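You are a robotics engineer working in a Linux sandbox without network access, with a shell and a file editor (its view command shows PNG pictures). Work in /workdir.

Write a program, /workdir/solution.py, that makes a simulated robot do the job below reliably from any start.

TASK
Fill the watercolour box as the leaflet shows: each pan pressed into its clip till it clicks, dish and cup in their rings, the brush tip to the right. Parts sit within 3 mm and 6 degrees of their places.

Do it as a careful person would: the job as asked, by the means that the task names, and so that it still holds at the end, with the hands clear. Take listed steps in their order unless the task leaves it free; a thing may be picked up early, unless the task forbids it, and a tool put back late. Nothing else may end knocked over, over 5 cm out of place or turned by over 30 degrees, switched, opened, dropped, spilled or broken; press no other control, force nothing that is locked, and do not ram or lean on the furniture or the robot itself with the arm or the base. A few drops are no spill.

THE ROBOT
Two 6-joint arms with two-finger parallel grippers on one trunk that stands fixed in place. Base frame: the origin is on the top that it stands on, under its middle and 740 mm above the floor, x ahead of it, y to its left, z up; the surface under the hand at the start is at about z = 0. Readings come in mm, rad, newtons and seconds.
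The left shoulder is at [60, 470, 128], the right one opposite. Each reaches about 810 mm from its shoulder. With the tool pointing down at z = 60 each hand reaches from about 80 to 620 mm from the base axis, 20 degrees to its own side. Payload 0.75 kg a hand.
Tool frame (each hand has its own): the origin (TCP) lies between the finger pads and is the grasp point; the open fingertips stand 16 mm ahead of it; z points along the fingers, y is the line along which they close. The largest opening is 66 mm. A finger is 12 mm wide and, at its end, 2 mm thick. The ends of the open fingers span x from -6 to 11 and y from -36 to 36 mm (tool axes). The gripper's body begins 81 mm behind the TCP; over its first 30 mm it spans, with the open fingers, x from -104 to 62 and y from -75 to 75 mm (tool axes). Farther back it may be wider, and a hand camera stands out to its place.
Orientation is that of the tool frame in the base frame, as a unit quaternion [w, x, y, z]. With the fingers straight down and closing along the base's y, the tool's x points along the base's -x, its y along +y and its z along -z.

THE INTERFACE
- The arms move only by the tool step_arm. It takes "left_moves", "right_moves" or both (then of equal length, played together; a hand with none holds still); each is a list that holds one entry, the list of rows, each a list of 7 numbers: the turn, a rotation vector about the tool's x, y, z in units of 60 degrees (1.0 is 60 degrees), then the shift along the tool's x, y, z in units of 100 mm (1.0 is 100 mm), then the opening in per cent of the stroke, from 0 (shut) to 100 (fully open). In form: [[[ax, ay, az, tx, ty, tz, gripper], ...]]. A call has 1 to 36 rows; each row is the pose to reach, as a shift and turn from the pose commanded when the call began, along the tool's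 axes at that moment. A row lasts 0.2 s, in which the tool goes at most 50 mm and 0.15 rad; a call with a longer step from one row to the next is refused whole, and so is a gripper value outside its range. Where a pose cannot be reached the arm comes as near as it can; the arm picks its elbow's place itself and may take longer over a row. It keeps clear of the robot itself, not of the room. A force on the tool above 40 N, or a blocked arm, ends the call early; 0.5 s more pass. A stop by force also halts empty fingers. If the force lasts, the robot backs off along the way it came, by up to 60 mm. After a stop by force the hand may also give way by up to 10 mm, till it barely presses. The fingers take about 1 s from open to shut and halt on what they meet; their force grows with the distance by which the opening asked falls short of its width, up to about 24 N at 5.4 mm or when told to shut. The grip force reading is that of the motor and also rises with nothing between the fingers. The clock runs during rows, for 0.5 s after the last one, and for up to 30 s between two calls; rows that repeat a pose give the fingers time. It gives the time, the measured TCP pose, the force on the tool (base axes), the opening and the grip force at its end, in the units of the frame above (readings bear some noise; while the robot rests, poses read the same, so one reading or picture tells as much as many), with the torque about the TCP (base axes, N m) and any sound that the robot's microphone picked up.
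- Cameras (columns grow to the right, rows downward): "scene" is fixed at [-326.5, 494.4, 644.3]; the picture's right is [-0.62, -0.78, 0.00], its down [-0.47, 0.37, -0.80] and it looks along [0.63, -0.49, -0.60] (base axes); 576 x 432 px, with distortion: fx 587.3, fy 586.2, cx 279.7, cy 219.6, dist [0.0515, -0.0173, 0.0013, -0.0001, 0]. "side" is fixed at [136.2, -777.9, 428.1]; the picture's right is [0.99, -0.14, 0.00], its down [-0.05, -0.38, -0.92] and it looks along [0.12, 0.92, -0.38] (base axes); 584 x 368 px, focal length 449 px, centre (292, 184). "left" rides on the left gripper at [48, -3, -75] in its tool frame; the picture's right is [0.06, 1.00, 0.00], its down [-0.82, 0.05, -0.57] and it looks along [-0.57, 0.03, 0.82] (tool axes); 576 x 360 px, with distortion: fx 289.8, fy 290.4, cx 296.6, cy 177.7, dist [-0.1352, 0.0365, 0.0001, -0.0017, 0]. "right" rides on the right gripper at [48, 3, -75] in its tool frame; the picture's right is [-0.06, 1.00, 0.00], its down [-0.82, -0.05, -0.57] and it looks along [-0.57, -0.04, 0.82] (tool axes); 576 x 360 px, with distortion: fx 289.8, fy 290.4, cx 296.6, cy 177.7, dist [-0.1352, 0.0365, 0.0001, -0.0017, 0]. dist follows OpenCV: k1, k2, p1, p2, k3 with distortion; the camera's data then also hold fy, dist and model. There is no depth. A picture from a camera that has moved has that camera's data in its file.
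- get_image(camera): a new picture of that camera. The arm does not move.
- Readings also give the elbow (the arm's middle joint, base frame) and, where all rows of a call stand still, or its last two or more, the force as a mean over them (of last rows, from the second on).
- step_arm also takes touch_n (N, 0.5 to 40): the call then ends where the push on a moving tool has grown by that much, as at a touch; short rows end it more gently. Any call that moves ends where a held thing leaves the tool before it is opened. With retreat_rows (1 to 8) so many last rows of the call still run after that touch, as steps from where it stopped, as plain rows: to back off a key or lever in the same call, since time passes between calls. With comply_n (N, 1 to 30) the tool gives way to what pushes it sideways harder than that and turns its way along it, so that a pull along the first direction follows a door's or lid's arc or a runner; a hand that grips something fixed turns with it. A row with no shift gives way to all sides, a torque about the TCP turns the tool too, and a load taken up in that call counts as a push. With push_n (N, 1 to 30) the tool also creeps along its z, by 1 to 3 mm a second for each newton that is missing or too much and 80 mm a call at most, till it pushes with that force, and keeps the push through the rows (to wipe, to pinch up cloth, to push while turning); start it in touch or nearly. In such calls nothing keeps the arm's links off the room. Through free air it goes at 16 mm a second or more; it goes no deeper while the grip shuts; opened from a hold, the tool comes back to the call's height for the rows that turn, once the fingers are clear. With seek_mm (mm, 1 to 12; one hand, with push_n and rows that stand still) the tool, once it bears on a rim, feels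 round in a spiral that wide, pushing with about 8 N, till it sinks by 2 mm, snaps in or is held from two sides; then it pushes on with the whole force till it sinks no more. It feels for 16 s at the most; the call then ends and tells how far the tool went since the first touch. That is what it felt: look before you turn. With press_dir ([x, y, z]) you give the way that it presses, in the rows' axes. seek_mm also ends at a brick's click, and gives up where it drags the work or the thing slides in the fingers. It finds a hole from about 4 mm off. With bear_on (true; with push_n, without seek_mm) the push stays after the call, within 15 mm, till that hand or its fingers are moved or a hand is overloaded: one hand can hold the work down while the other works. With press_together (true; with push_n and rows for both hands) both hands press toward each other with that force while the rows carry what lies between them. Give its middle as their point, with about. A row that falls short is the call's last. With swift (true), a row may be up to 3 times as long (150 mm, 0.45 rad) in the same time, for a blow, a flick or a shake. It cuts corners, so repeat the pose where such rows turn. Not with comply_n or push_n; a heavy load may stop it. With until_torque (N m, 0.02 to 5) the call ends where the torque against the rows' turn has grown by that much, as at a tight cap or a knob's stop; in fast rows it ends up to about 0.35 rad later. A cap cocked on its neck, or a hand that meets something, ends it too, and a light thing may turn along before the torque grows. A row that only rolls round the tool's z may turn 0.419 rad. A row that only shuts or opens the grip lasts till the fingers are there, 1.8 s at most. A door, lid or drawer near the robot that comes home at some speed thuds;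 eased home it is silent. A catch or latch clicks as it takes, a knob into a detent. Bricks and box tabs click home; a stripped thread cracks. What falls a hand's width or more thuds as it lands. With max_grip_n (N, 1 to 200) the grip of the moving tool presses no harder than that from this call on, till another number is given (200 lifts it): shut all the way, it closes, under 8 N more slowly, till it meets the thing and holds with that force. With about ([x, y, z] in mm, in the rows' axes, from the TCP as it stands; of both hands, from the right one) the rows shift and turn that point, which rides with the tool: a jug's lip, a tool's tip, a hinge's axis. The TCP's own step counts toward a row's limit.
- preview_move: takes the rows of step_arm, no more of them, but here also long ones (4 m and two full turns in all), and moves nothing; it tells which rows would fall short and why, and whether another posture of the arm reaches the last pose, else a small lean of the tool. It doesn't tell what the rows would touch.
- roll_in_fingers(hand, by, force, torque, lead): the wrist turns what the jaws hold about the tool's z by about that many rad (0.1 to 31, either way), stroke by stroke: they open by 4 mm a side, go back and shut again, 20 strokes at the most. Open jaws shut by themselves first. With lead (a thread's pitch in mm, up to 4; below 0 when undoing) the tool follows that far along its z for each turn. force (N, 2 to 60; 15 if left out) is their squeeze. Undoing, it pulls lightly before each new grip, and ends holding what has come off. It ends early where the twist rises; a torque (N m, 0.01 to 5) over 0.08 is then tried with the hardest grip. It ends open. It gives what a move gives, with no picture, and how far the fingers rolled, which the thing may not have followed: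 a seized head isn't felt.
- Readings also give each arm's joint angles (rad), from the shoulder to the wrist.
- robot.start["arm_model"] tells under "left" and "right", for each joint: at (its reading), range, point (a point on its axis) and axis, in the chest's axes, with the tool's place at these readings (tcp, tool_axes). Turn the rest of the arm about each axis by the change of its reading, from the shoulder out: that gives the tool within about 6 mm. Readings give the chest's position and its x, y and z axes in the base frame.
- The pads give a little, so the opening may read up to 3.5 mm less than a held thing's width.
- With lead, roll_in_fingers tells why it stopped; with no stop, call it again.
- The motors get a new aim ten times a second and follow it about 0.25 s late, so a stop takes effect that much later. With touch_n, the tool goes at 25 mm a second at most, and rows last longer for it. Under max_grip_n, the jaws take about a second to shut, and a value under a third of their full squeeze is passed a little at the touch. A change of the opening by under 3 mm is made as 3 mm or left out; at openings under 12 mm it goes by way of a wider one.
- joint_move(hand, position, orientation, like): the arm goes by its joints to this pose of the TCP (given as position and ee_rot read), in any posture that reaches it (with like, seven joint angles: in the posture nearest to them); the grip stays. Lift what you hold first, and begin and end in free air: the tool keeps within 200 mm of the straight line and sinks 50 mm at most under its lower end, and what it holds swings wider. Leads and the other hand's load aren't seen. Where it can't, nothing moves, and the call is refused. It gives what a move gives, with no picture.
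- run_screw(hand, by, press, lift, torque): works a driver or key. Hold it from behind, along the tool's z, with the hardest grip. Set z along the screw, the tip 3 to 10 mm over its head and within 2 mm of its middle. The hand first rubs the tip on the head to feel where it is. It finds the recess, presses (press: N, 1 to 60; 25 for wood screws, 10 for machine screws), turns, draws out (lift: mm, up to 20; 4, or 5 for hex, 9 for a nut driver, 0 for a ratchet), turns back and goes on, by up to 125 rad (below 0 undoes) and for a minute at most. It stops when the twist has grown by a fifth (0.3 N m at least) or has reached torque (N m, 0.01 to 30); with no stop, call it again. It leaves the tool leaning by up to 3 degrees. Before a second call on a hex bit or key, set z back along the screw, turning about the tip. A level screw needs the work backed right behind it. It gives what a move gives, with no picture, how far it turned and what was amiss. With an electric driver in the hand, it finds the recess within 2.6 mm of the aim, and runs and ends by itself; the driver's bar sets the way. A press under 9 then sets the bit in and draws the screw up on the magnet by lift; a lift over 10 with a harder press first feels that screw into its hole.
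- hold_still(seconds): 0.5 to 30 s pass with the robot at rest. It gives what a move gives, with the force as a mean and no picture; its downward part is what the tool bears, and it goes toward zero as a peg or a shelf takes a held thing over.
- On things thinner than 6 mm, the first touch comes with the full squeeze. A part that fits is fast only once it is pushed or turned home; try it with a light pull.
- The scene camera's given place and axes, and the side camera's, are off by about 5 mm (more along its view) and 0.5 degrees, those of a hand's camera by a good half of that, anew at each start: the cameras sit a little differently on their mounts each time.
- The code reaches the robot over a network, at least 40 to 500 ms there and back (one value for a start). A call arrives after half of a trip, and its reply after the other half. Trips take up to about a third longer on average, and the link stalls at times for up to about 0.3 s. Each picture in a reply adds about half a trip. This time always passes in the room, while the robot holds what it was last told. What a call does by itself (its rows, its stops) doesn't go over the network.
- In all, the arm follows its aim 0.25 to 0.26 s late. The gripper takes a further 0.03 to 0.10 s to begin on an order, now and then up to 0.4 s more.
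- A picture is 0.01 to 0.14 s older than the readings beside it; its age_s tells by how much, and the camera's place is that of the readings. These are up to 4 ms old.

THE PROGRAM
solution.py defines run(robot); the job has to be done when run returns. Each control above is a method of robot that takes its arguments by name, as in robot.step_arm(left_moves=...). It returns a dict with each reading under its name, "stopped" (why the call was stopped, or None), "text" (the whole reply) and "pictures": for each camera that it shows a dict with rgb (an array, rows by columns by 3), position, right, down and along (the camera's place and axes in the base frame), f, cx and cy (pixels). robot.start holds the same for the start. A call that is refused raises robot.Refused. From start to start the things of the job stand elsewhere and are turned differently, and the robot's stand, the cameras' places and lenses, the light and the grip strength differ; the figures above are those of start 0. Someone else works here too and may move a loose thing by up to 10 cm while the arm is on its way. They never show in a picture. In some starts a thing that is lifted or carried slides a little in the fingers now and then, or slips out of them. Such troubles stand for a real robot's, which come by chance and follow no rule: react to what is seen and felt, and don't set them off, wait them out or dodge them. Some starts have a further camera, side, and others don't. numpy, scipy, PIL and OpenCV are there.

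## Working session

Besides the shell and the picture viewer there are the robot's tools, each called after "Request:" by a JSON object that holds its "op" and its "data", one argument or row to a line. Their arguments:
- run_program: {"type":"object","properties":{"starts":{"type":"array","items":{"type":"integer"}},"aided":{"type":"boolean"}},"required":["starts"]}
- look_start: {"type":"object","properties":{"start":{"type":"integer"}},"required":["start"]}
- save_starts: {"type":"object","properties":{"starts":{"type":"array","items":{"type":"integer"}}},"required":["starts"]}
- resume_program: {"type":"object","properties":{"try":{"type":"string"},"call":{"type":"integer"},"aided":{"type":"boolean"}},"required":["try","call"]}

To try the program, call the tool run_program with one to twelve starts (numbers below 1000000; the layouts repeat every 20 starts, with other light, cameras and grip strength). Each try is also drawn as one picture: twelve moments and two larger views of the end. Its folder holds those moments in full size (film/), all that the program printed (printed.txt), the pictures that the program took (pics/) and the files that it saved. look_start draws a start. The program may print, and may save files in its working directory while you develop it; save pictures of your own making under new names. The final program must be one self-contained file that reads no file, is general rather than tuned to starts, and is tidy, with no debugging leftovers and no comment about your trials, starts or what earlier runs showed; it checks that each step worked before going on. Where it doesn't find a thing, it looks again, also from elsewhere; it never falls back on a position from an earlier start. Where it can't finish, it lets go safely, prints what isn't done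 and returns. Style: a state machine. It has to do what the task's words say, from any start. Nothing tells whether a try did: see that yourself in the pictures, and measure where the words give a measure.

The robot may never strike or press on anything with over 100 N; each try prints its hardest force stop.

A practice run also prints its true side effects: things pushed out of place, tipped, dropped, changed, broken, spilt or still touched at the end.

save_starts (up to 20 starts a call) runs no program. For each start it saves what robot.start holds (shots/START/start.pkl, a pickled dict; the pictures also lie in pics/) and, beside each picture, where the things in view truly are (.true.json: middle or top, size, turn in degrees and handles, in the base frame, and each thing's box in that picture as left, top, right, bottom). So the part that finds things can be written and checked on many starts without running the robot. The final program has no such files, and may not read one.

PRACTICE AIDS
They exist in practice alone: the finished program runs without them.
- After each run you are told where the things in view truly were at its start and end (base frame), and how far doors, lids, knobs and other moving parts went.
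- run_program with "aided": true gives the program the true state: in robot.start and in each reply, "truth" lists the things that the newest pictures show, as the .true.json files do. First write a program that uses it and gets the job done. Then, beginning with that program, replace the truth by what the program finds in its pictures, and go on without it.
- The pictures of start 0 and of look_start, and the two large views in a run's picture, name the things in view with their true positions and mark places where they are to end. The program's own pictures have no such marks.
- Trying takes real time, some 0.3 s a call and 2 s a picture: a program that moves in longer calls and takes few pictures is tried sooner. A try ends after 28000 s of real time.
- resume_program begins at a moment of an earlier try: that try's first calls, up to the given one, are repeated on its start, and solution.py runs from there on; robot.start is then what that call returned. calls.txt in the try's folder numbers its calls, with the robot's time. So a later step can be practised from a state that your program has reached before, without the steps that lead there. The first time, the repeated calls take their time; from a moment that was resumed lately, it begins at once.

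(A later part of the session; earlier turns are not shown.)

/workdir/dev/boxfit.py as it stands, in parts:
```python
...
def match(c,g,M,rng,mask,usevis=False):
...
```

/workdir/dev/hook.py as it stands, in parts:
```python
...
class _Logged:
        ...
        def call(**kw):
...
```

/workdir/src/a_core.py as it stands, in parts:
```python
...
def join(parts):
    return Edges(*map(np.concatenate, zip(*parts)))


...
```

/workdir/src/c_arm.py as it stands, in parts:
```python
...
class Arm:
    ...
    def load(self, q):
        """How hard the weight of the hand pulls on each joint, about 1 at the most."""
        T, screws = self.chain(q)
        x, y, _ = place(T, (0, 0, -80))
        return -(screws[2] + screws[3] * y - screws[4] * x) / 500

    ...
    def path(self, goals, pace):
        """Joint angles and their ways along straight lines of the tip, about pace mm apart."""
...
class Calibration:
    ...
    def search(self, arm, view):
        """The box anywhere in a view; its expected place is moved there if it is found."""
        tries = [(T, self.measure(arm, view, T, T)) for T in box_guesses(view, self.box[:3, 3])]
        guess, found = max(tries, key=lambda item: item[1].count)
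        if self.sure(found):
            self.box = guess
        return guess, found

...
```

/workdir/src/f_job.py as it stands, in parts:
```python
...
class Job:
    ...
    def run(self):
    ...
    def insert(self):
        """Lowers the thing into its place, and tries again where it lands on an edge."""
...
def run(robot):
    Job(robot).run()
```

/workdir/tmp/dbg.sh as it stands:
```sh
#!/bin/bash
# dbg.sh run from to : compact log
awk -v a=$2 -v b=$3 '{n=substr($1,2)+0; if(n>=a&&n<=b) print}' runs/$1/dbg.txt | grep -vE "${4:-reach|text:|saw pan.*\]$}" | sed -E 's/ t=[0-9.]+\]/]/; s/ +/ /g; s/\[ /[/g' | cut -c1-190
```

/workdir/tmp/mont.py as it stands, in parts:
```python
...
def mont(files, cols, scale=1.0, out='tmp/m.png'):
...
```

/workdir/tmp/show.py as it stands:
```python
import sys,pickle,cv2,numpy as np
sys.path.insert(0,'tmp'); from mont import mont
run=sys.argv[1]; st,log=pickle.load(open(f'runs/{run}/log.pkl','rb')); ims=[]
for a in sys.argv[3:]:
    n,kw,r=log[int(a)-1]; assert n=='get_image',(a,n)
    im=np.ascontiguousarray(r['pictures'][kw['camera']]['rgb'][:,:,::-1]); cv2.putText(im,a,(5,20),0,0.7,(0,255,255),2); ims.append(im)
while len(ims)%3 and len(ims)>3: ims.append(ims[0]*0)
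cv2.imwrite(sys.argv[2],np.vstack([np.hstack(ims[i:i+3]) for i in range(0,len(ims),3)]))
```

View /workdir/tmp/a.png

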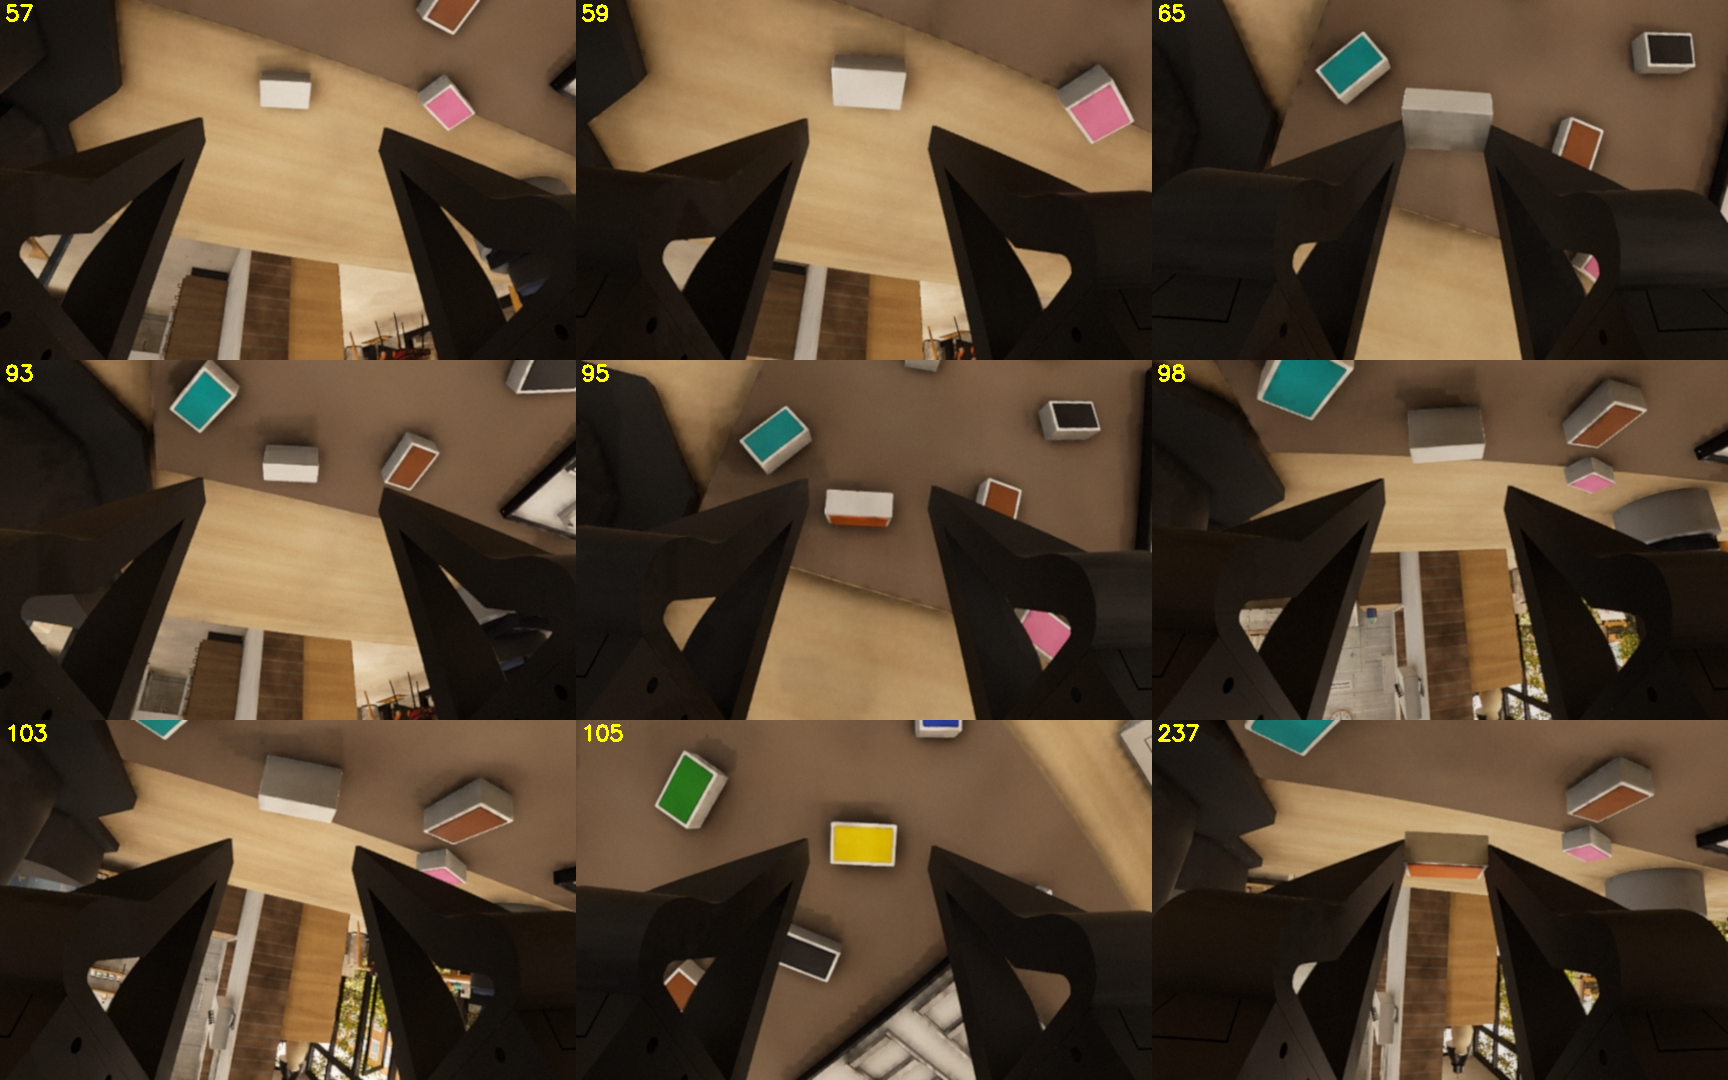

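```bash
cd /workdir && tmp/dbg.sh 013_start6 50 600 "reach|saw pan.*\]$|== |text: (stops|heard)|box \[|held|hover|  grip" | cut -c1-150 | head -150
```

```text
[54] saw pan [159.81 241.77 9.66 -83.39 -40.06 40.06] 0.85 None
[54] saw pan [160.89 241.76 9.52 -83.45 -39.88 39.88] 1.0 None
[56] saw pan [311.96 107.97 17.66 -0. -0. 1.37] 0.9 None
[56] plan left [311.96 107.97 17.66 -0. -0. 1.37] pick [0. -0.09 -1. ] hold [0. -0. 1. -124.73 -124.73 5.45] 45.0 [263.56 100.52 18.5 0. 0. -75.01] Fa
[74] plan left [263.6 100.39 17.23 0. 0. 105.2 ] pick [-0.33 -0.09 -0.94] hold [-0.86 0. 2.36 -116.41 116.41 -20.53] 45.0 [44. 82. 22.1 0. 0. 0. ] Tru
[85] off [-0.2 -1.16 10.41]
[88] down [0.96 0.85 0.98] [0.42 -0.56 6.39]
[89] press 16 [346.59 -9.48 25.16] [0.64 -2.32 14.18]
[90] press 22 [346.47 -9.46 24.13] [2.73 -5.91 17.66]
[95] home yellow [0.2 0.26 0.05 0.63 -0.23 0.08] 1.0 172
[98] plan left [141.98 132.31 5.28 0. 0. 27.71] pick [-0.16 0.3 -0.94] hold [-0.86 0. 2.36 -116.41 116.41 -20.53] 45.0 [44. 56. 22.1 0. 0. 0. ] True
[100] tri [142. 132.18 5.05 0. 0. 27.77]
[111] off [0.86 -1.72 12.28]
[114] down [-0.39 1.07 0.88] [0.76 -2.03 5.13]
[115] press 16 [345.38 -34.7 25.66] [4.19 -7.75 13.76]
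[116] press 22 [345.51 -34.28 24.35] [2.75 -6.74 17.06]
[121] home orange [0.03 0.42 -0.03 0.47 -0.17 0.07] 1.0 172
[121] plan left [358.85 45.81 17.49 0. 0. 144.51] pick [-0.2 -0.28 -0.94] hold [-0.86 0. 2.36 -116.41 116.41 -20.53] 45.0 [44. 30. 22.1 0. 0. 0. ] Tru
[132] off [-0.4 -1.66 9.58]
[135] down [-0.17 1.12 0.98] [0.95 -1.93 5.44]
[136] press 16 [344.54 -64.23 25.13] [3.9 -8.02 13.42]
[137] press 22 [344.49 -63.68 23.3 ] [2.84 -6.13 18.41]
[142] home red [0.01 0.45 -0.26 0.76 -0.72 -0.06] 1.0 192
[142] plan left [190.5 24.31 16.6 0. -0. 139.22] pick [-0.22 -0.26 -0.94] hold [-0.86 0. 2.36 -116.41 116.41 -20.53] 45.0 [44. 4. 22.1 0. 0. 0. ] True
[153] off [-1.55 -1.27 10.46]
[159] down [0.19 0.96 0.98] [2.31 -3.86 10.26]
[160] press 16 [343.98 -90.73 25.36] [0.16 -0.91 14.98]
[165] home pink [0.11 0.56 0.55 1.41 -0.06 -0.46] 1.0 172
[165] plan left [348.39 221.39 17.86 0. -0. 118.09] pick [-0.41 -0.22 -0.88] hold [-1.48 0. 2.78 -111.64 111.64 -27.83] 45.0 [44. -22. 22.1 0. 0. 0. ]
[175] off [-1.14 -0.69 7.31]
[180] down [-0.53 0.97 0.05] [-1.41 1.43 8.09]
[181] press 16 [342.52 -116.05 23.72] [3.49 -7.89 14.87]
[182] press 22 [342.76 -115.6 23.06] [2.44 -7.61 17.96]
[187] home violet [0.37 0.37 0.82 -0.2 0.08 -0.31] 1.0 172
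[187] plan left [374.67 95.27 17.57 -0. -0. 175.69] pick [-0.03 -0.34 -0.94] hold [-0.86 0. 2.36 -116.41 116.41 -20.53] 45.0 [-12. 82. 22.1 0. 0. 0. ]
[197] off [-1.24 -2.16 9.74]
[201] down [-1.67 1.42 -0.06] [-0.89 1.65 7.42]
[202] press 16 [288.8 -11.39 22.73] [-0.35 -2.11 14.21]
[207] home blue [-2.01 0.32 -0.76 0.47 -1.42 -0.24] 1.0 192
[207] plan left [160.59 242.46 9.64 -83.5 -39.74 39.74] pick [0.45 -0.36 -0.82] hold [0. 0. 1. -94.16 -94.16 49.02] 45.0 [246.37 227.01 20.06 8.53 -6.
[211] saw pan [161.22 241.68 9.9 -83.49 -39.76 39.76] 0.99 None
[211] tri [161.1 241.99 9.4 -86.54 -41.05 39.03]
[211] plan left [161.1 241.99 9.4 -86.54 -41.05 39.03] pick [0.42 -0.35 -0.84] hold [0. -0. 1. -90.74 -90.74 52.39] 45.0 [246.37 227.01 20.75 12.79 -9
[213] saw pan [161.2 241.75 9.47 -83.42 -39.96 39.96] 1.0 None
[213] tri [160.97 242.12 9.36 -83.43 -39.94 39.94]
[215] TROUBLE the left arm fell short
[218] plan left [160.97 242.12 9.36 -83.43 -39.94 39.94] pick [0.5 -0.4 -0.77] hold [0. 0. 1. 97.53 97.53 45.48] 45.0 [247.61 227.34 20.75 -12.79 9.81
[221] saw dish [293.53 63.98 20.7 5.38 -15.04 133.32] 0.83 None
[221] tri [160.51 242.57 9.58 -80.52 -38.84 40.58]
[236] plan left [247.69 223.75 17.17 0. 0. 105.51] pick [-0.33 -0.09 -0.94] hold [-0.86 0. 2.36 -116.41 116.41 -20.53] 45.0 [-12. 56. 22.1 0. 0. 0. ] 
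[249] off [-1.51 -0.15 8.3 ]
[255] down [-0.01 -1.99 3.52] [0.26 -1.19 7.54]
[257] off [-0.6 -0.48 7.83]
[259] down [-0.15 0.62 0.92] [0.12 -0.39 8.68]
[260] press 16 [287.67 -36.32 25.1 ] [2.59 -6.16 15.11]
[261] press 22 [287.61 -35.6 23.79] [2.37 -5.94 16.46]
[266] home teal [-0.1 0.38 0.51 0.85 -0.72 -0.14] 1.0 172
[266] plan left [312.76 159.31 17.56 -0. 0. 176.55] pick [-0.02 -0.34 -0.94] hold [-0.86 0. 2.36 -116.41 116.41 -20.53] 45.0 [-12. 30. 22.1 0. 0. 0. ]
[277] off [-0.64 -2.36 9.71]
[283] down [0.13 1.27 0.6 ] [1.15 -1.26 8.73]
[284] press 16 [286.54 -64.07 23.65] [1.79 -4.04 15.12]
[285] press 22 [286.74 -64.27 22.65] [3.6 -8.62 19.85]
[290] home green [-0.1 0.44 0.13 0.43 0.3 -0.24] 0.99 191
[290] plan left [152.83 75.12 5.12 -0. -0. 141.07] pick [-0.21 -0.27 -0.94] hold [-0.86 0. 2.36 -116.41 116.41 -20.53] 45.0 [-12. 4. 22.1 0. 0. 0. ] T
[301] off [-0.37 0.01 5.4 ]
[303] down [0.14 0.91 0.95] [1.29 -2.08 6.62]
[304] press 16 [285.99 -90.07 23.6 ] [2. -5.69 14.33]
[305] press 22 [286.11 -89.86 23.4 ] [2.71 -8.13 17.39]
[306] press 28 [286.53 -89.31 22.42] [2.8 -6.97 21.33]
[311] home brown [-0.15 0.43 0.19 -0.36 0.56 -0.06] 1.0 192
[311] plan left [312.12 55.67 17.47 0. -0. 179.21] pick [-0. -0.34 -0.94] hold [-0.86 0. 2.36 -116.41 116.41 -20.53] 45.0 [-12. -22. 22.1 0. 0. 0. ] T
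[322] off [-0.24 -1.67 9.37]
[328] down [0.2 1.27 0.04] [2.26 -4.71 9.38]
[329] press 16 [285.01 -116.05 22.59] [1.68 -5.37 15.04]
[334] home black [-0.03 0.48 -0.07 0.64 -0.45 -0.04] 1.0 192
[334] plan right [400.51 -278.63 20.02 0. -0. 131.61] pick [-0.15 0.31 -0.94] hold [-0.69 0. 1.89 -116.41 116.41 -20.53] 64.0 [42.1 -72.6 24.1 0. 0. -
[338] saw dish [402.29 -278.34 21.14 0. -0. 131.38] 1.0 None
[348] off [0.95 -0.95 7.31]
[351] down [-0.84 -0.8 -0.43] [3.84 3.5 12.21]
[356] home dish [-0.79 -0.7 -0.11 0.07 0.58 0. ] 0.96 154
[356] plan right [374.43 -382.38 28.9 0. -0. 89.13] pick [-0.34 0.01 -0.94] hold [-1.27 0. 3.49 -116.41 116.41 -20.53] 48.0 [-18. -72.6 33.1 0. 0. -90
[358] saw cup [376.22 -381.07 28.51 -0. 0. 89.21] 0.81 None
[367] off [-0.35 -1.13 8.02]
[370] down [-1.02 -0.26 4.34] [-0.19 0.15 11.64]
[372] off [0.62 -0.68 8.6 ]
[374] down [0.23 -0.04 3.87] [-0.34 0.03 12.49]
[376] off [0.75 -1.09 8.39]
[379] down [-0.37 0.55 3.12] [-0.01 -0.29 12.87]
[382] off [-0.26 -0.76 8.64]
[384] down [-0.4 0.46 2.74] [0.2 -0.73 14.57]
[384] TROUBLE it does not go into its place
[395] saw cup [273.59 -255.47 28.68 0. -0. 43.56] 0.96 None
[395] saw brush [227.75 -348.43 22.77 0. -0. 89.39] 0.99 None
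[395] plan right [273.59 -255.47 28.68 0. -0. 43.56] pick [-0.34 0.01 -0.94] hold [-1.27 0. 3.49 -116.41 116.41 -20.53] 48.0 [-18. -72.6 33.1 0. 0. -9
[397] saw cup [273.55 -254.99 28.32 -0. -0. 43.65] 0.89 None
[397] saw brush [227.51 -348.12 22.87 0. -0. 89.27] 0.9 None
[406] off [0.1 0.39 7.03]
[408] down [-0.29 0.37 0.16] [-2.44 -2.21 12.58]
[413] home cup [0.19 -0.06 3.29 -0.39 -0.69 -0.01] 0.84 76
[413] saw cup [277.12 -166.12 33.63 6.1 179.91 -0. ] 0.83 None
[423] saw cup [279.32 -167.15 31.97 0. 0. 26.53] 0.89 None
[423] saw brush [234.04 -349.24 17. -0. 0. 89.85] 0.97 None
[423] saw cup [276.49 -166.24 33.08 0. -0. 19.55] 1.0 None
[423] saw brush [228.39 -348.64 23.03 0. -0. 89.36] 0.9 None
[423] saw brush [227.64 -348.31 22.84 0. -0. 89.45] 0.93 None
[423] saw cup [276.44 -166.55 33.05 0. -0. 4.21] 0.86 None
[423] plan right [276.49 -166.24 33.08 0. -0. 19.55] pick [-0.34 -0.03 -0.94] hold [-1.27 0. 3.49 -116.41 116.41 -20.53] 48.0 [-18. -72.6 33.1 0. 0. -
[425] saw cup [277.34 -166.26 33.39 0. -0. 143.82] 0.78 None
[434] off [0.57 -0.33 7.72]
[436] down [-1.02 0.15 1.65] [1.07 1.16 11.13]
[441] home cup [0.83 -0.46 0.68 0.08 0.12 -0. ] 0.74 67
[443] saw brush [228.14 -347.27 23.12 -0. 0. 89.52] 0.96 None
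[443] plan right [228.14 -347.27 23.12 -0. 0. 89.52] pick [-0. -0.34 -0.94] hold [1.13 0. -3.09 0. 160.01 0. ] 25.0 [-55.5 19. 27. 0. 0. 90.01] True
[445] saw brush [228.27 -347.16 23.47 -0. 0. 89.49] 0.96 None
[445] tri [228.01 -347.28 23.31 -0. 0. 89.62]
[454] off [-1.45 -0.23 8.83]
[457] down [1.25 -0.35 0.82] [1.54 2.12 11.88]
[462] home brush [-0.44 -0.39 0.85 -0.08 -0.68 -0.12] 0.94 146
[464] home dish [-0.44 -0.54 -0.42 -0.46 -1.39 0. ] 0.85 152
[464] home cup [-0.12 -1.12 0.76 1.15 -0.26 -0. ] 0.63 37
[464] home brush [-0.09 0.11 -0.13 -0.06 -0.27 0.01] 0.97 109
```

```bash
cd /workdir && tmp/dbg.sh 013_start14 50 600 "reach|saw pan.*\]$|== |text: (stops|heard)|box \[|held|hover|  grip|off|plan.*True" | cut -c1-170 | head -90; grep -h " down " runs/01[23]*/dbg.txt | awk '{$1="";$2="";print}' | cut -d']' -f1 | tr -d '[' | awk '{n++; x+=$2;y+=$3; xx+=$2*$2; yy+=$3*$3} END{print n,x/n,y/n,sqrt(xx/n),sqrt(yy/n)}'
```

```text
[68] down [0.49 0.85 0.73] [1. -2.54 10.4 ]
[69] press 16 [288.83 42.16 24.78] [0.18 1.64 17.54]
[74] home yellow [0.14 -0.17 0.22 -0.58 -0.38 0.01] 1.0 192
[90] down [0.06 0.29 1.09] [1.88 -2.81 6.9 ]
[91] press 16 [288.2 17.65 27.87] [0.81 -2.82 13.03]
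[92] press 22 [288.08 18.03 27.71] [1.44 -4.77 16.56]
[93] press 28 [287.85 19.67 25.7 ] [3.24 -7.89 16.94]
[94] press 33 [287.68 22.03 21.78] [3.51 -7.36 22.61]
[95] press 38 [287.44 22.4 21.65] [4.43 -8.82 26.83]
[100] home orange [0.12 0.21 1.4 0.22 -0.75 1.25] 1.0 172
[105] press 16 [286.51 12.3 29.04] [1.05 -3.07 13.56]
[109] home orange [-0.05 0.36 0.11 1.13 0.81 1.02] 0.99 191
[125] down [0.8 -0.82 0.85] [-1.28 2.04 10.14]
[126] press 16 [287.98 -8.74 23.85] [0.5 -0.72 14.8 ]
[131] home red [-0.01 0.35 0.04 -0.28 0.38 -0.36] 1.0 192
[147] down [0.39 -0.06 1.15] [-0.81 0.87 8.15]
[148] press 16 [287.46 -34.63 23. ] [0.96 -2.81 13.42]
[153] home pink [0.04 0.32 0.51 -0.25 0.14 -0.65] 1.0 192
[167] down [0.14 1.12 1.68] [1.43 -2.9 9.27]
[168] press 16 [286.97 -61.54 25.11] [-0.36 0.26 15.01]
[173] home violet [0.07 0.38 0.32 -0.31 -0.57 -0.1 ] 1.0 192
[186] down [0.65 -0.81 1.23] [0.13 0.3 10.41]
[187] press 16 [229.48 42.06 23.8 ] [0.72 -2.29 14.86]
[192] home blue [-0.01 0.18 0.02 -0.24 -0.44 -0.12] 1.0 192
[207] down [0.66 -2.64 4.21] [-0.35 0.7 7.47]
[211] down [0.77 0.26 1.67] [0.72 -1.37 8.06]
[212] press 16 [229.91 15.59 24.96] [2.3 -5.75 12.93]
[217] home teal [0.02 0.24 0.2 0.36 -0.4 0.18] 1.0 172
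[232] down [0.14 -0.4 1.23] [0.43 -1.7 9.75]
[233] press 16 [229.28 -10.22 24.79] [1.43 -3.24 13.68]
[234] press 22 [229.42 -10.16 23.76] [1.64 -4.04 16.37]
[239] home green [-0.08 0.33 0.32 0.5 0.06 -0.21] 1.0 192
[252] down [0.51 -0.68 1.3 ] [0.98 -2.04 8.69]
[253] press 16 [228.79 -35.73 24.09] [0.86 -2.28 13.64]
[254] press 22 [229.06 -35.79 23.16] [1.35 -5.28 16.99]
[259] home brown [-0.02 0.31 0.19 -0.19 0.84 -0.09] 1.0 192
[272] down [0.03 0.14 1.31] [0.96 -3.09 8.23]
[273] press 16 [228.79 -60.23 26.66] [1.91 -6.24 13.68]
[274] press 22 [228.65 -59.93 26.26] [1.24 -4.68 16.58]
[275] press 28 [228.96 -59.52 25.11] [3.22 -10.35 18.39]
[280] home black [-0.03 0.45 0.12 -0.1 0.07 -0.44] 1.0 192
[284] saw dish [388.31 -241.06 20.64 -0. 0. 176.77] 1.0 None
[300] down [-0.82 -0.9 0.47] [0.51 0.62 11.6 ]
[305] home dish [-0.55 -1.11 0.2 -0.24 1.48 -0. ] 0.98 156
[307] saw cup [356.48 -433.68 16.25 66.33 71.14 -66.33] 0.99 None
[307] plan right [356.48 -433.68 16.25 66.33 71.14 -66.33] pick [-0.04 0.64 -0.77] hold [0. -0. -5. -97.53 -97.53 45.48] 48.0 [354.97 -355.05 30.87 4.97 -0.65 -14.99] Fal
[309] saw cup [356.92 -432.79 16.22 66.36 71.12 -66.36] 0.97 None
[309] tri [356.48 -433.05 16.97 66.39 71.1 -66.39]
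[323] saw cup [352.6 -354.04 28.7 0. -0. 106.91] 0.98 None
[325] saw cup [352.86 -354. 28.29 -0. -0. 106.99] 0.8 None
[335] down [-1.29 0.03 2.14] [0.23 -0.37 9.76]
[340] home cup [-0.59 -0.15 1.49 -0.48 -0.31 -0. ] 0.78 70
[342] saw brush [176.8 -296.54 22.61 -0. 0. 90.01] 0.96 None
[344] saw brush [176.43 -296.58 23.04 -0. 0. 90.26] 0.92 None
[344] tri [176.44 -296.58 23.12 -0. 0. 90.25]
[357] down [0.08 0.99 0.33] [-0.38 -4.62 8.9 ]
[362] home brush [1.64 -0.08 -0.35 -0.09 -0.01 -0.12] 0.95 148
[364] home dish [-0.06 -0.67 -0.48 -0.37 -1.93 0. ] 0.84 144
[364] home cup [0.55 -0.02 -0.48 -0.09 1.35 0. ] 0.69 43
[364] home brush [1.37 -0.05 0.19 -0.2 0.06 -0.19] 0.96 144
60 0.0458333 -0.051 0.661207 1.02635
```

```bash
cd /workdir && export OMP_NUM_THREADS=1 OPENBLAS_NUM_THREADS=1 && tmp/dbg.sh 013_start6 356 442 "zzz" | grep -E "held|hover|grip " ; tmp/dbg.sh 013_start14 307 341 "zzz" | grep -E "held|hover|grip "; cat > tmp/show2.py <<'E'
import sys,pickle,cv2,numpy as np
sys.path.insert(0,'tmp'); from mont import mont
# show2 out cols scale x0,y0,x1,y1 run:call...
x0,y0,x1,y1=map(int,sys.argv[4].split(',')); ims=[]; L={}
for a in sys.argv[5:]:
    if ':' in a: run,a=a.split(':')
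    if run not in L: L[run]=pickle.load(open(f'runs/{run}/log.pkl','rb'))[1]
    n,kw,r=L[run][int(a)-1]; assert n=='get_image',(a,n)
    im=np.ascontiguousarray(r['pictures'][kw['camera']]['rgb'][y0:y1,x0:x1,::-1]); im=cv2.resize(im,None,fx=float(sys.argv[3]),fy=float(sys.argv[3]),interpolation=cv2.INTER_CUBIC); cv2.putText(im,run[-7:]+':'+a,(5,20),0,0.6,(0,255,255),2); ims.append(im)
mont(ims,int(sys.argv[2]),1.0,sys.argv[1])
E
python3 tmp/show2.py tmp/a.png 4 2 190,0,400,210 013_start6:358 367 372 406 413 425 441 464 013_start14:325 340 364 309
```

```text
[358] hover [-1.79 1.33 -0.24 0.03 0. -0.08]
[358] == grip cup
[362] grip 32.0 [-2.28 0.01 -0.58]
[365] held [3.26 0.15 -4.13 -0.07 -0.11 -0.02] 0.88 56
[367] held [3.29 0.17 -4.34 0.1 -0.78 0.04] 0.86 55
[372] held [3.39 0.15 -4.36 -0.07 -0.4 -0.02] 0.91 58
[376] held [3.45 0.15 -4.67 0.05 -0.54 0.02] 0.95 61
[382] held [3.73 0.14 -5.16 -0.1 -0.72 -0.03] 1.0 64
[388] held [0.06 -0.05 1.48 -0. -0.48 -0. ] 0.88 57
[397] hover [-0.08 0.48 0.36 0.03 0. -0.09]
[397] == grip cup
[401] grip 31.7 [2.67 1.41 -0.39]
[404] held [1.03 0.03 -0.48 0.16 -1.39 0.06] 0.88 59
[406] held [1.15 -0.05 -0.59 -0.05 -1.37 -0.02] 0.84 56
[425] hover [-0.69 -0.08 -0.58 1.46 0. -4.01]
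[425] == grip cup
[429] grip 31.7 [4.04 3.96 -0.23]
[432] held [2.01 -0.02 -0.77 0.5 1.06 0.17] 0.91 60
[434] held [2.25 0.01 -1.16 0.63 -0.43 0.22] 0.8 53
[309] hover [0.94 0.05 -0.15 -0.06 0. 0.07]
[309] == grip cup
[313] grip 31.9 [2.58 -0.66 -0.86]
[316] held [0.11 -0.11 0.71 0.28 1.41 -0.34] 0.87 86
[325] hover [-0.38 0.03 0.3 0.03 -0. -0.08]
[325] == grip cup
[328] grip 31.9 [1.1 -0.18 2.96]
[331] held [-0.18 -0.01 -0.91 0.05 -0.03 0.02] 0.92 59
[333] held [-0.17 -0.01 -0.93 0.07 -0.1 0.03] 0.92 59
```

View /workdir/tmp/a.png

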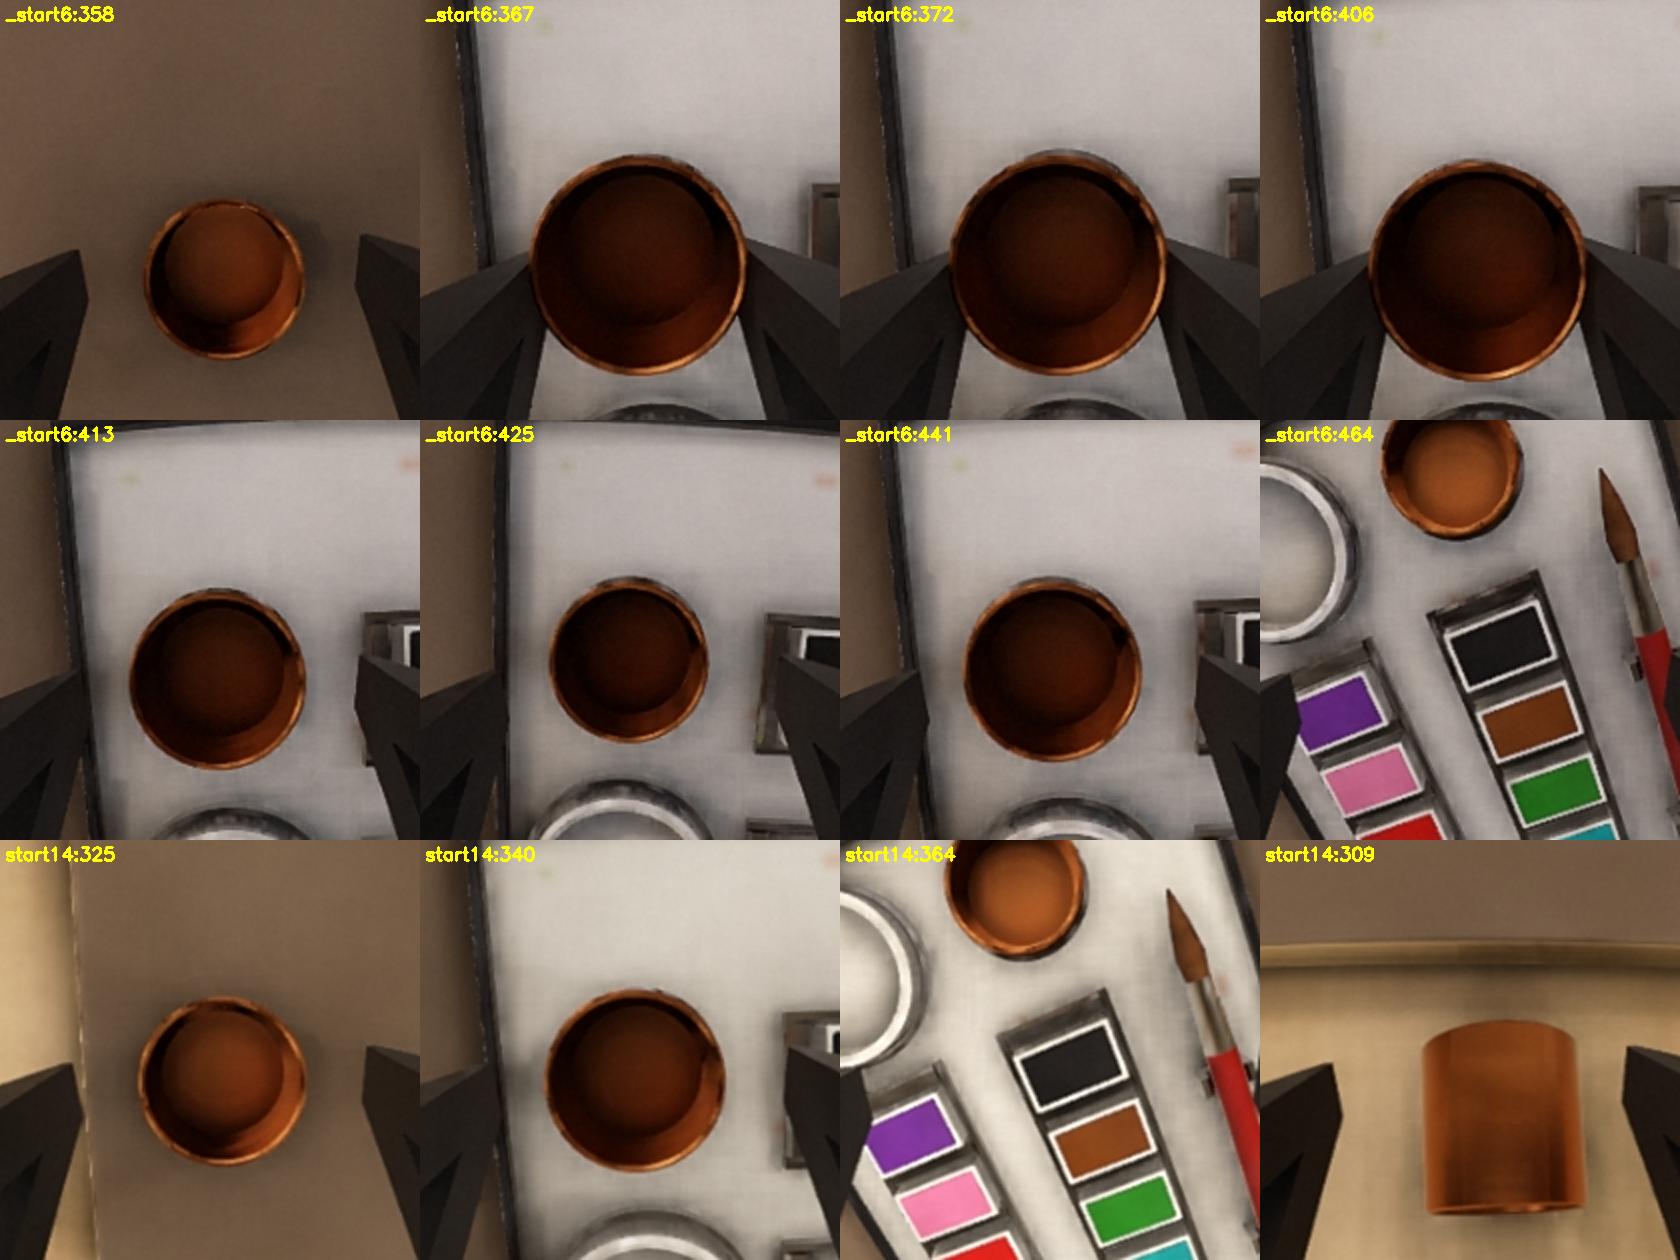

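```bash
cd /workdir && export OMP_NUM_THREADS=1 OPENBLAS_NUM_THREADS=1 && ls shots/0 shots/0/pics && python3 - <<'E'
import json,glob,numpy as np
for s in range(20):
    T={}
    for f in glob.glob(f'shots/{s}/pics/*.true.json'):
        d=json.load(open(f)); 
        for t in (d if isinstance(d,list) else d.get('things',d)):
            T[(t.get('name',t.get('what')),tuple(t.get('centre',t.get('middle'))))]=t
    if s==0: print(list(T.values())[0])
    b=[k[1] for k in T if 'board' in k[0]]; bx=[k[1] for k in T if 'enamel' in k[0]]
    pans=[k[1] for k in T if 'pan' in k[0]]
    odd=[(k[0][:6],k[1],round(min(np.linalg.norm(np.subtract(k[1],p)) for p in pans if p!=k[1]))) for k in T if ('pan' in k[0] and round(k[1][2]) not in(6,18)) or ('cup' in k[0] and round(k[1][2]) not in(17,29)) or ('dish' in k[0] and round(k[1][2]) not in (8,20))]
    print(s,len(pans),'board',b and b[0][:2],'minsep',round(min(np.linalg.norm(np.subtract(p,q)) for p in pans for q in pans if p!=q)),odd)
E
```

```text
shots/0:
pics
start.pkl

shots/0/pics:
000_left.json
000_left.png
000_left.true.json
000_right.json
000_right.png
000_right.true.json
000_scene.json
000_scene.png
000_scene.true.json
000_side.json
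000_side.png
000_side.true.json
{'name': 'porcelain mixing dish', 'centre': [367.0, -177.0, 20.0], 'size': [49.0, 49.0, 16.0], 'yaw': -154.0, 'tilt': 0, 'foot_top_z': [12.0, 28.0]}
0 10 board (320.0, 10.0) minsep 45 []
1 10 board (320.0, -40.0) minsep 47 []
2 10 board (320.0, -40.0) minsep 52 []
3 10 board (320.0, -90.0) minsep 57 []
4 10 board (220.0, 10.0) minsep 64 []
5 10 board (320.0, -40.0) minsep 51 [('paint ', (252.0, 319.0, 13.0), 107)]
6 10 board (320.0, -90.0) minsep 48 [('paint ', (152.0, 244.0, 10.0), 112)]
7 10 board [] minsep 48 []
8 10 board (320.0, -40.0) minsep 49 [('paint ', (164.0, 149.0, 11.0), 57)]
9 10 board (320.0, -40.0) minsep 54 []
10 10 board (320.0, -40.0) minsep 52 []
11 10 board (320.0, -40.0) minsep 37 []
12 10 board (270.0, 10.0) minsep 37 []
13 10 board (320.0, -40.0) minsep 48 [('paint ', (153.0, 50.0, 10.0), 110), ('paint ', (174.0, 290.0, 14.0), 96)]
14 10 board (270.0, -40.0) minsep 48 [('copper', (356.0, -433.0, 16.0), 528)]
15 10 board (320.0, -40.0) minsep 52 [('paint ', (339.0, 338.0, 10.0), 108)]
16 10 board (320.0, -40.0) minsep 50 []
17 10 board (270.0, 10.0) minsep 41 [('paint ', (360.0, 374.0, 12.0), 159)]
18 10 board (320.0, -40.0) minsep 45 [('paint ', (255.0, 327.0, 11.0), 132)]
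19 10 board (320.0, -40.0) minsep 52 []
```

```bash
cd /workdir && export OMP_NUM_THREADS=1 OPENBLAS_NUM_THREADS=1 && tmp/dbg.sh 013_start6 207 236 "saw pan.*\]$"; tmp/dbg.sh 013_start4 234 245 "saw pan.*\]$"; python3 - <<'E'
import re,numpy as np,glob
# stats of reach misses by order within a state
from collections import defaultdict
S=defaultdict(list)
for f in glob.glob('runs/013*/dbg.txt'):
    st=None
    for l in open(f):
        m=re.search(r'== (\w+)',l)
        if m: st=m.group(1); k=0
        m=re.search(r'reach \[(.*)\]',l)
        if m: S[st,min(k,3)].append(np.array(m.group(1).split(),float)); k+=1
for k,v in sorted(S.items()): v=np.array(v); print(k,len(v),v.mean(0).round(2),v.std(0).round(2),abs(v).max(0))
E
```

```text
[207] box [0.12 0.05 -0.04 0.01 0.38 -0. ] 0.87 191
[207] home blue [-2.01 0.32 -0.76 0.47 -1.42 -0.24] 1.0 192
[207] == choose blue
[207] plan left [160.59 242.46 9.64 -83.5 -39.74 39.74] pick [0.45 -0.36 -0.82] hold [0. 0. 1. -94.16 -94.16 49.02] 45.0 [246.37 227.01 20.06 8.53 -6.54 -74.8 ] False
[207] == approach teal
[211] saw pan [161.22 241.68 9.9 -83.49 -39.76 39.76] 0.99 None
[211] tri [161.1 241.99 9.4 -86.54 -41.05 39.03]
[211] hover [0.37 0.04 0.6 -0.13 3.25 -0.11]
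[211] == choose teal
[211] plan left [161.1 241.99 9.4 -86.54 -41.05 39.03] pick [0.42 -0.35 -0.84] hold [0. -0. 1. -90.74 -90.74 52.39] 45.0 [246.37 227.01 20.75 12.79 -9.81 -74.55] False
[211] == approach teal
[213] saw pan [161.2 241.75 9.47 -83.42 -39.96 39.96] 1.0 None
[213] tri [160.97 242.12 9.36 -83.43 -39.94 39.94]
[213] hover [-0.12 -0.02 -0.07 0.27 -3.25 -0.12]
[213] == grip teal
[214] reach [0.15 -5.72 -18.68]
[215] reach [-1.55 -8.96 -22.92]
[215] TROUBLE the left arm fell short
[215] == recover teal
[218] == prepare teal
[218] == choose teal
[218] plan left [160.97 242.12 9.36 -83.43 -39.94 39.94] pick [0.5 -0.4 -0.77] hold [0. 0. 1. 97.53 97.53 45.48] 45.0 [247.61 227.34 20.75 -12.79 9.81 -74.55] False
[218] == approach teal
[221] saw dish [293.53 63.98 20.7 5.38 -15.04 133.32] 0.83 None
[221] tri [160.51 242.57 9.58 -80.52 -38.84 40.58]
[221] hover [0.3 0.05 -0.57 -0.25 3.04 0.1 ]
[221] == grip teal
[222] reach [-0.82 0.52 -0.61]
[223] reach [1.16 -4.91 3.49]
[224] reach [0.16 1.22 -0.33]
[225] grip 29.2 [0.16 3.01 0.95]
[226] == set_down teal
[229] held [1.16 0.04 -0.18 0.12 -2.85 0.03] 0.99 132
[231] reach [0.24 0.93 1.08]
[236] == choose teal
[236] plan left [247.69 223.75 17.17 0. 0. 105.51] pick [-0.33 -0.09 -0.94] hold [-0.86 0. 2.36 -116.41 116.41 -20.53] 45.0 [-12. 56. 22.1 0. 0. 0. ] True
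[236] == approach teal
[234] == set_down red
[237] held [-9.82 0. -8.53 0.03 22.13 -0.29] 0.7 39
[239] reach [1.26 -0.07 -6.45]
[240] reach [1.51 0.8 -6.52]
[240] TROUBLE the left arm fell short
[240] == recover red
[242] == give_up red
[244] text: stops so far: 1, the hardest at 40 N
[244] text: stopped in row 1 (left hand): the force on the tool passed its limit at 40 N (the readings are from after the stop); the commanded pose is now the measured one
[244] TROUBLE the left arm was stopped: stopped in row 1 (left hand): the force on the tool passed its limit at 40 N (the readings are from after the stop); the commanded pose is now the mea
[244] == recover red
[245] text: stops so far: 1, the hardest at 40 N
('grip', 0) 47 [ 0.4  -0.05  0.66] [1.27 1.41 3.21] [ 3.35  5.72 18.68]
('grip', 1) 47 [ 0.15 -0.25  0.41] [0.93 1.7  3.54] [ 2.25  8.96 22.92]
('grip', 2) 20 [0.31 0.   0.36] [1.23 1.44 1.32] [3.23 4.76 3.7 ]
('grip', 3) 10 [-0.26 -0.4   0.27] [0.83 0.8  1.26] [1.53 1.35 2.59]
('insert', 0) 38 [-0.28  0.5  -0.48] [1.18 1.09 1.58] [2.55 2.32 4.8 ]
('insert', 1) 34 [0.09 0.09 0.25] [0.74 0.7  1.66] [1.94 1.45 4.76]
('insert', 2) 22 [0.22 0.31 0.48] [1.04 0.53 1.59] [1.88 1.53 3.72]
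('insert', 3) 45 [0.1  0.11 1.25] [0.93 0.88 1.55] [2.13 2.78 4.83]
('press_on_top', 0) 1 [ 1.34 -0.22 -3.93] [0. 0. 0.] [1.34 0.22 3.93]
('press_on_top', 1) 1 [ 0.68  0.1  -1.95] [0. 0. 0.] [0.68 0.1  1.95]
('set_down', 0) 9 [ 0.5  -0.48 -0.81] [0.89 0.7  2.58] [1.66 1.28 6.45]
('set_down', 1) 2 [-0.17 -0.17 -5.49] [1.68 0.97 1.02] [1.84 1.14 6.52]
```

```bash
cd /workdir && export OMP_NUM_THREADS=1 OPENBLAS_NUM_THREADS=1 && python3 - <<'E'
import pickle,numpy as np
st,log=pickle.load(open('runs/013_start6/log.pkl','rb'))
print(st['arm_model']['left']['range'])
for i in (209,210,212,214,215,216,220,222,223,224):
    n,kw,r=log[i-1]; print(i,n,r['left_position'],r['left_joint angles'],r['left_force'],r['left_elbow'],[l for l in r['text'].split('\n') if not l.startswith(('left','right','chest','clock'))])
print(log[213][2]['text'])
E
python3 tmp/show.py 013_start6 tmp/a.png 211 213 221; ls runs/013_start6/film; sed -n 205,225p runs/013_start6/calls.txt
```

```text
[[-3.05433, 3.05433], [-1.81514, 1.22173], [0.0, 0.0], [0.03491, 3.10669], [-3.05433, 3.05433], [-1.8326, 2.19911], [-3.05433, 3.05433]]
209 step_arm [164.8, 231.3, 159.8] [1.419, -0.532, 0.0, 2.374, -0.415, 0.995, -1.477] [0.5, -3.9, 1.0] [45.0, 569.9, 416.9] []
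210 step_arm [158.5, 265.6, 60.9] [1.552, -0.457, 0.0, 2.744, -0.834, 0.695, -1.524] [-0.9, 0.8, 2.9] [59.1, 549.1, 424.0] []
212 step_arm [158.8, 267.9, 60.3] [1.517, -0.464, 0.0, 2.731, -0.756, 0.693, -1.625] [0.7, -0.3, 2.7] [55.9, 551.0, 422.9] []
214 step_arm [157.5, 270.2, 49.2] [1.501, -0.417, 0.0, 2.735, -0.74, 0.667, -1.628] [-0.1, -0.4, 2.1] [55.1, 536.9, 425.9] []
215 step_arm [158.7, 273.5, 53.2] [1.508, -0.443, 0.0, 2.738, -0.74, 0.693, -1.632] [0.3, -0.5, 2.5] [54.8, 545.1, 424.9] []
216 step_arm [158.5, 274.3, 52.1] [1.506, -0.44, 0.0, 2.738, -0.737, 0.695, -1.634] [-1.8, 0.6, 1.1] [55.2, 544.1, 424.8] []
220 step_arm [166.7, 268.9, 48.8] [1.573, -0.407, 0.0, 2.808, -1.063, 0.66, 1.873] [-0.4, -0.7, 2.3] [60.0, 534.0, 426.9] []
222 step_arm [166.4, 263.1, 35.6] [1.531, -0.33, 0.0, 2.796, -1.094, 0.586, 1.899] [0.9, 2.7, 1.4] [58.0, 511.1, 431.0] []
223 step_arm [165.9, 267.7, 20.9] [1.534, -0.272, 0.0, 2.829, -1.216, 0.553, 2.037] [-0.9, -1.1, 2.6] [58.8, 493.1, 433.0] []
224 step_arm [166.9, 261.8, 24.5] [1.539, -0.265, 0.0, 2.812, -1.223, 0.564, 2.049] [0.2, 2.9, 1.5] [59.0, 491.0, 433.0] []
clock: 326.5
left_position: [157.5, 270.2, 49.2]
left_ee_rot: [0.057, 0.931, -0.261, 0.249]
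left_force: [-0.1, -0.4, 2.1]
left_ft_torque: [0.08, -0.02, -0.01]
left_gripper_width: 45.0
left_grip_force: 0.0
left_joint angles: [1.501, -0.417, 0.0, 2.735, -0.74, 0.667, -1.628]
left_elbow: [55.1, 536.9, 425.9]
left hand out of reach, approached as far as the arm can: row 4 (row 4: the arm would meet the robot's body; short by 8.0 mm and 0.017 rad)
right_position: [251.7, -417.7, 215.0]
right_ee_rot: [-0.005, -0.007, 1.0, 0.003]
right_force: [0.0, -0.1, 0.2]
right_ft_torque: [0.04, 0.0, -0.02]
right_gripper_width: 65.9
right_grip_force: 0.1
right_joint angles: [0.258, -0.527, 0.0, 2.107, 0.009, 1.571, 0.243]
right_elbow: [-35.9, -495.2, 416.9]
left joints allow a turn about the tool's z of: [0.0, -4.712]
chest position: [-0.1, -0.2, 128.0]
chest axes: [[1.0, 0.0, 0.0], [0.0, 1.0, 0.0], [0.0, 0.0, 1.0]]
00_0s.png
01_30s.png
02_65s.png
03_94s.png
04_139s.png
05_173s.png
06_215s.png
07_267s.png
08_339s.png
09_441s.png
10_545s.png
11_656s.png
205 302.2 s step_arm
206 303.2 s step_arm
207 303.2 s get_image
208 311.0 s step_arm
209 315.6 s step_arm
210 319.0 s step_arm
211 319.0 s get_image
212 324.4 s step_arm
213 324.4 s get_image
214 326.5 s step_arm
215 327.9 s step_arm
216 329.1 s step_arm
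217 330.3 s step_arm
218 331.1 s joint_move
219 338.8 s step_arm
220 342.4 s step_arm
221 342.4 s get_image
222 344.6 s step_arm
223 346.6 s step_arm
224 347.6 s step_arm
225 348.6 s step_arm
```

View /workdir/tmp/a.png

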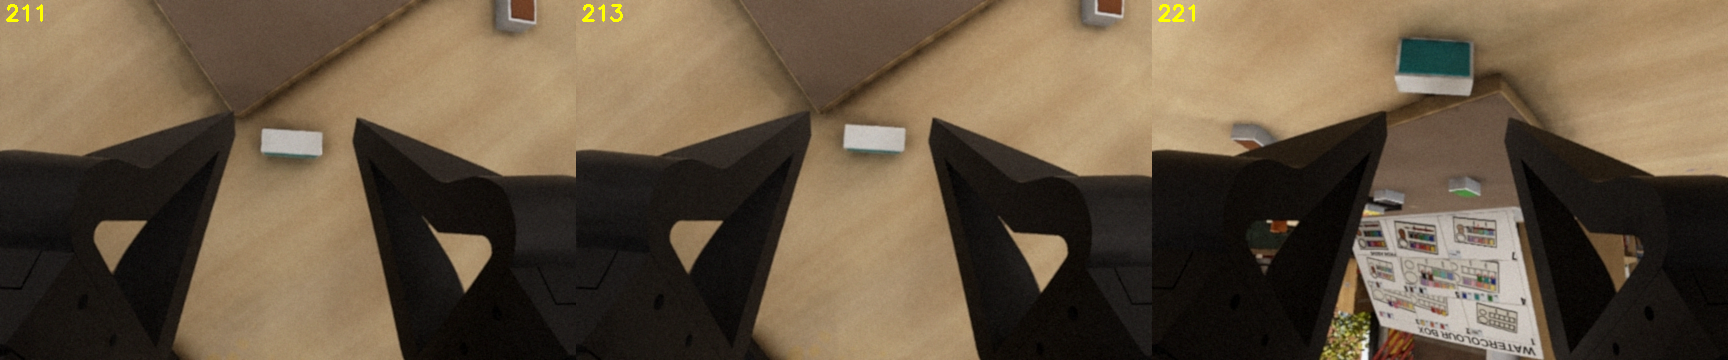

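```bash
cd /workdir && export OMP_NUM_THREADS=1 OPENBLAS_NUM_THREADS=1 && python3 - <<'E'
import pickle,numpy as np,re
from collections import Counter,defaultdict
C=defaultdict(list)
for run in('012_start0','013_start4','013_start6','013_start14'):
    st,log=pickle.load(open(f'runs/{run}/log.pkl','rb'))
    for i,(n,kw,r) in enumerate(log):
        if isinstance(r,tuple): C['REFUSED '+r[1]].append((run,i+1)); continue
        for l in r['text'].split('\n'):
            C[n+' '+re.sub(r'\[.*\]','[]',re.sub(r'-?[\d.]+','#',l))[:200]].append((run[-7:],i+1))
        C['keys '+n+' '+','.join(k for k in r if not k.startswith(('left_','right_','chest')))].append((run[-7:],i+1))
for k,v in C.items():
    if not re.match(r'\w+ (left_|right_|chest|clock)',k): print(len(v),k,v[:6] if len(v)<30 else '')
E
grep -rn "out of reach\|fall short\|would" runs/00*/dbg.txt runs/00*/printed.txt | head -10 | cut -c1-300
```

```text
11 keys joint_move stopped,text,clock,truth,pictures [('_start0', 1), ('_start0', 2), ('_start4', 1), ('_start4', 2), ('_start4', 242), ('_start6', 1)]
971 step_arm left joints allow a turn about the tool's z of: [] 
756 keys step_arm stopped,text,clock,left joints allow a turn about the tool's z of,truth,pictures 
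335 step_arm right joints allow a turn about the tool's z of: [] 
275 keys step_arm stopped,text,clock,right joints allow a turn about the tool's z of,truth,pictures 
426 get_image taken 
426 keys get_image stopped,text,taken,truth,pictures 
38 step_arm heard: snap 
34 keys step_arm stopped,text,clock,left joints allow a turn about the tool's z of,heard,truth,pictures 
2 step_arm heard: pop [('_start0', 188), ('_start6', 183)]
238 step_arm stops so far: #, the hardest at # N 
1 step_arm stopped in row # (left hand): the force on the tool passed its limit at # N (the readings are from after the stop); the commanded pose is now the measured one [('_start4', 244)]
1 keys step_arm stopped,text,clock,left joints allow a turn about the tool's z of,stops so far,stopped in row 1 (left hand),truth,pictures [('_start4', 244)]
171 keys step_arm stopped,text,clock,left joints allow a turn about the tool's z of,stops so far,truth,pictures 
1 joint_move stops so far: #, the hardest at # N [('_start4', 247)]
1 keys joint_move stopped,text,clock,stops so far,truth,pictures [('_start4', 247)]
6 keys step_arm stopped,text,clock,left joints allow a turn about the tool's z of,heard,stops so far,truth,pictures [('_start4', 356), ('_start4', 380), ('_start4', 401), ('_start4', 420), ('_start4', 447), ('_start4', 473)]
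60 keys step_arm stopped,text,clock,right joints allow a turn about the tool's z of,stops so far,truth,pictures 
3 step_arm left hand out of reach, approached as far as the arm can: row # (row #: the arm would meet the robot's body; short by # mm and # rad) [('_start6', 210), ('_start6', 214), ('_start6', 215)]
3 keys step_arm stopped,text,clock,left hand out of reach, approached as far as the arm can,left joints allow a turn about the tool's z of,truth,pictures [('_start6', 210), ('_start6', 214), ('_start6', 215)]
runs/005_start11/dbg.txt:3:prev {'stopped': None, 'text': 'left hand would fall short: row 1 (row 1: the arm is stretched; short by 218.0 mm and 0.0 rad; no clear posture reaches the last pose from here)', 'left hand would fall short': 'row 1 (row 1: the arm is stretched; short by 218.0 mm and 0.0 r
```

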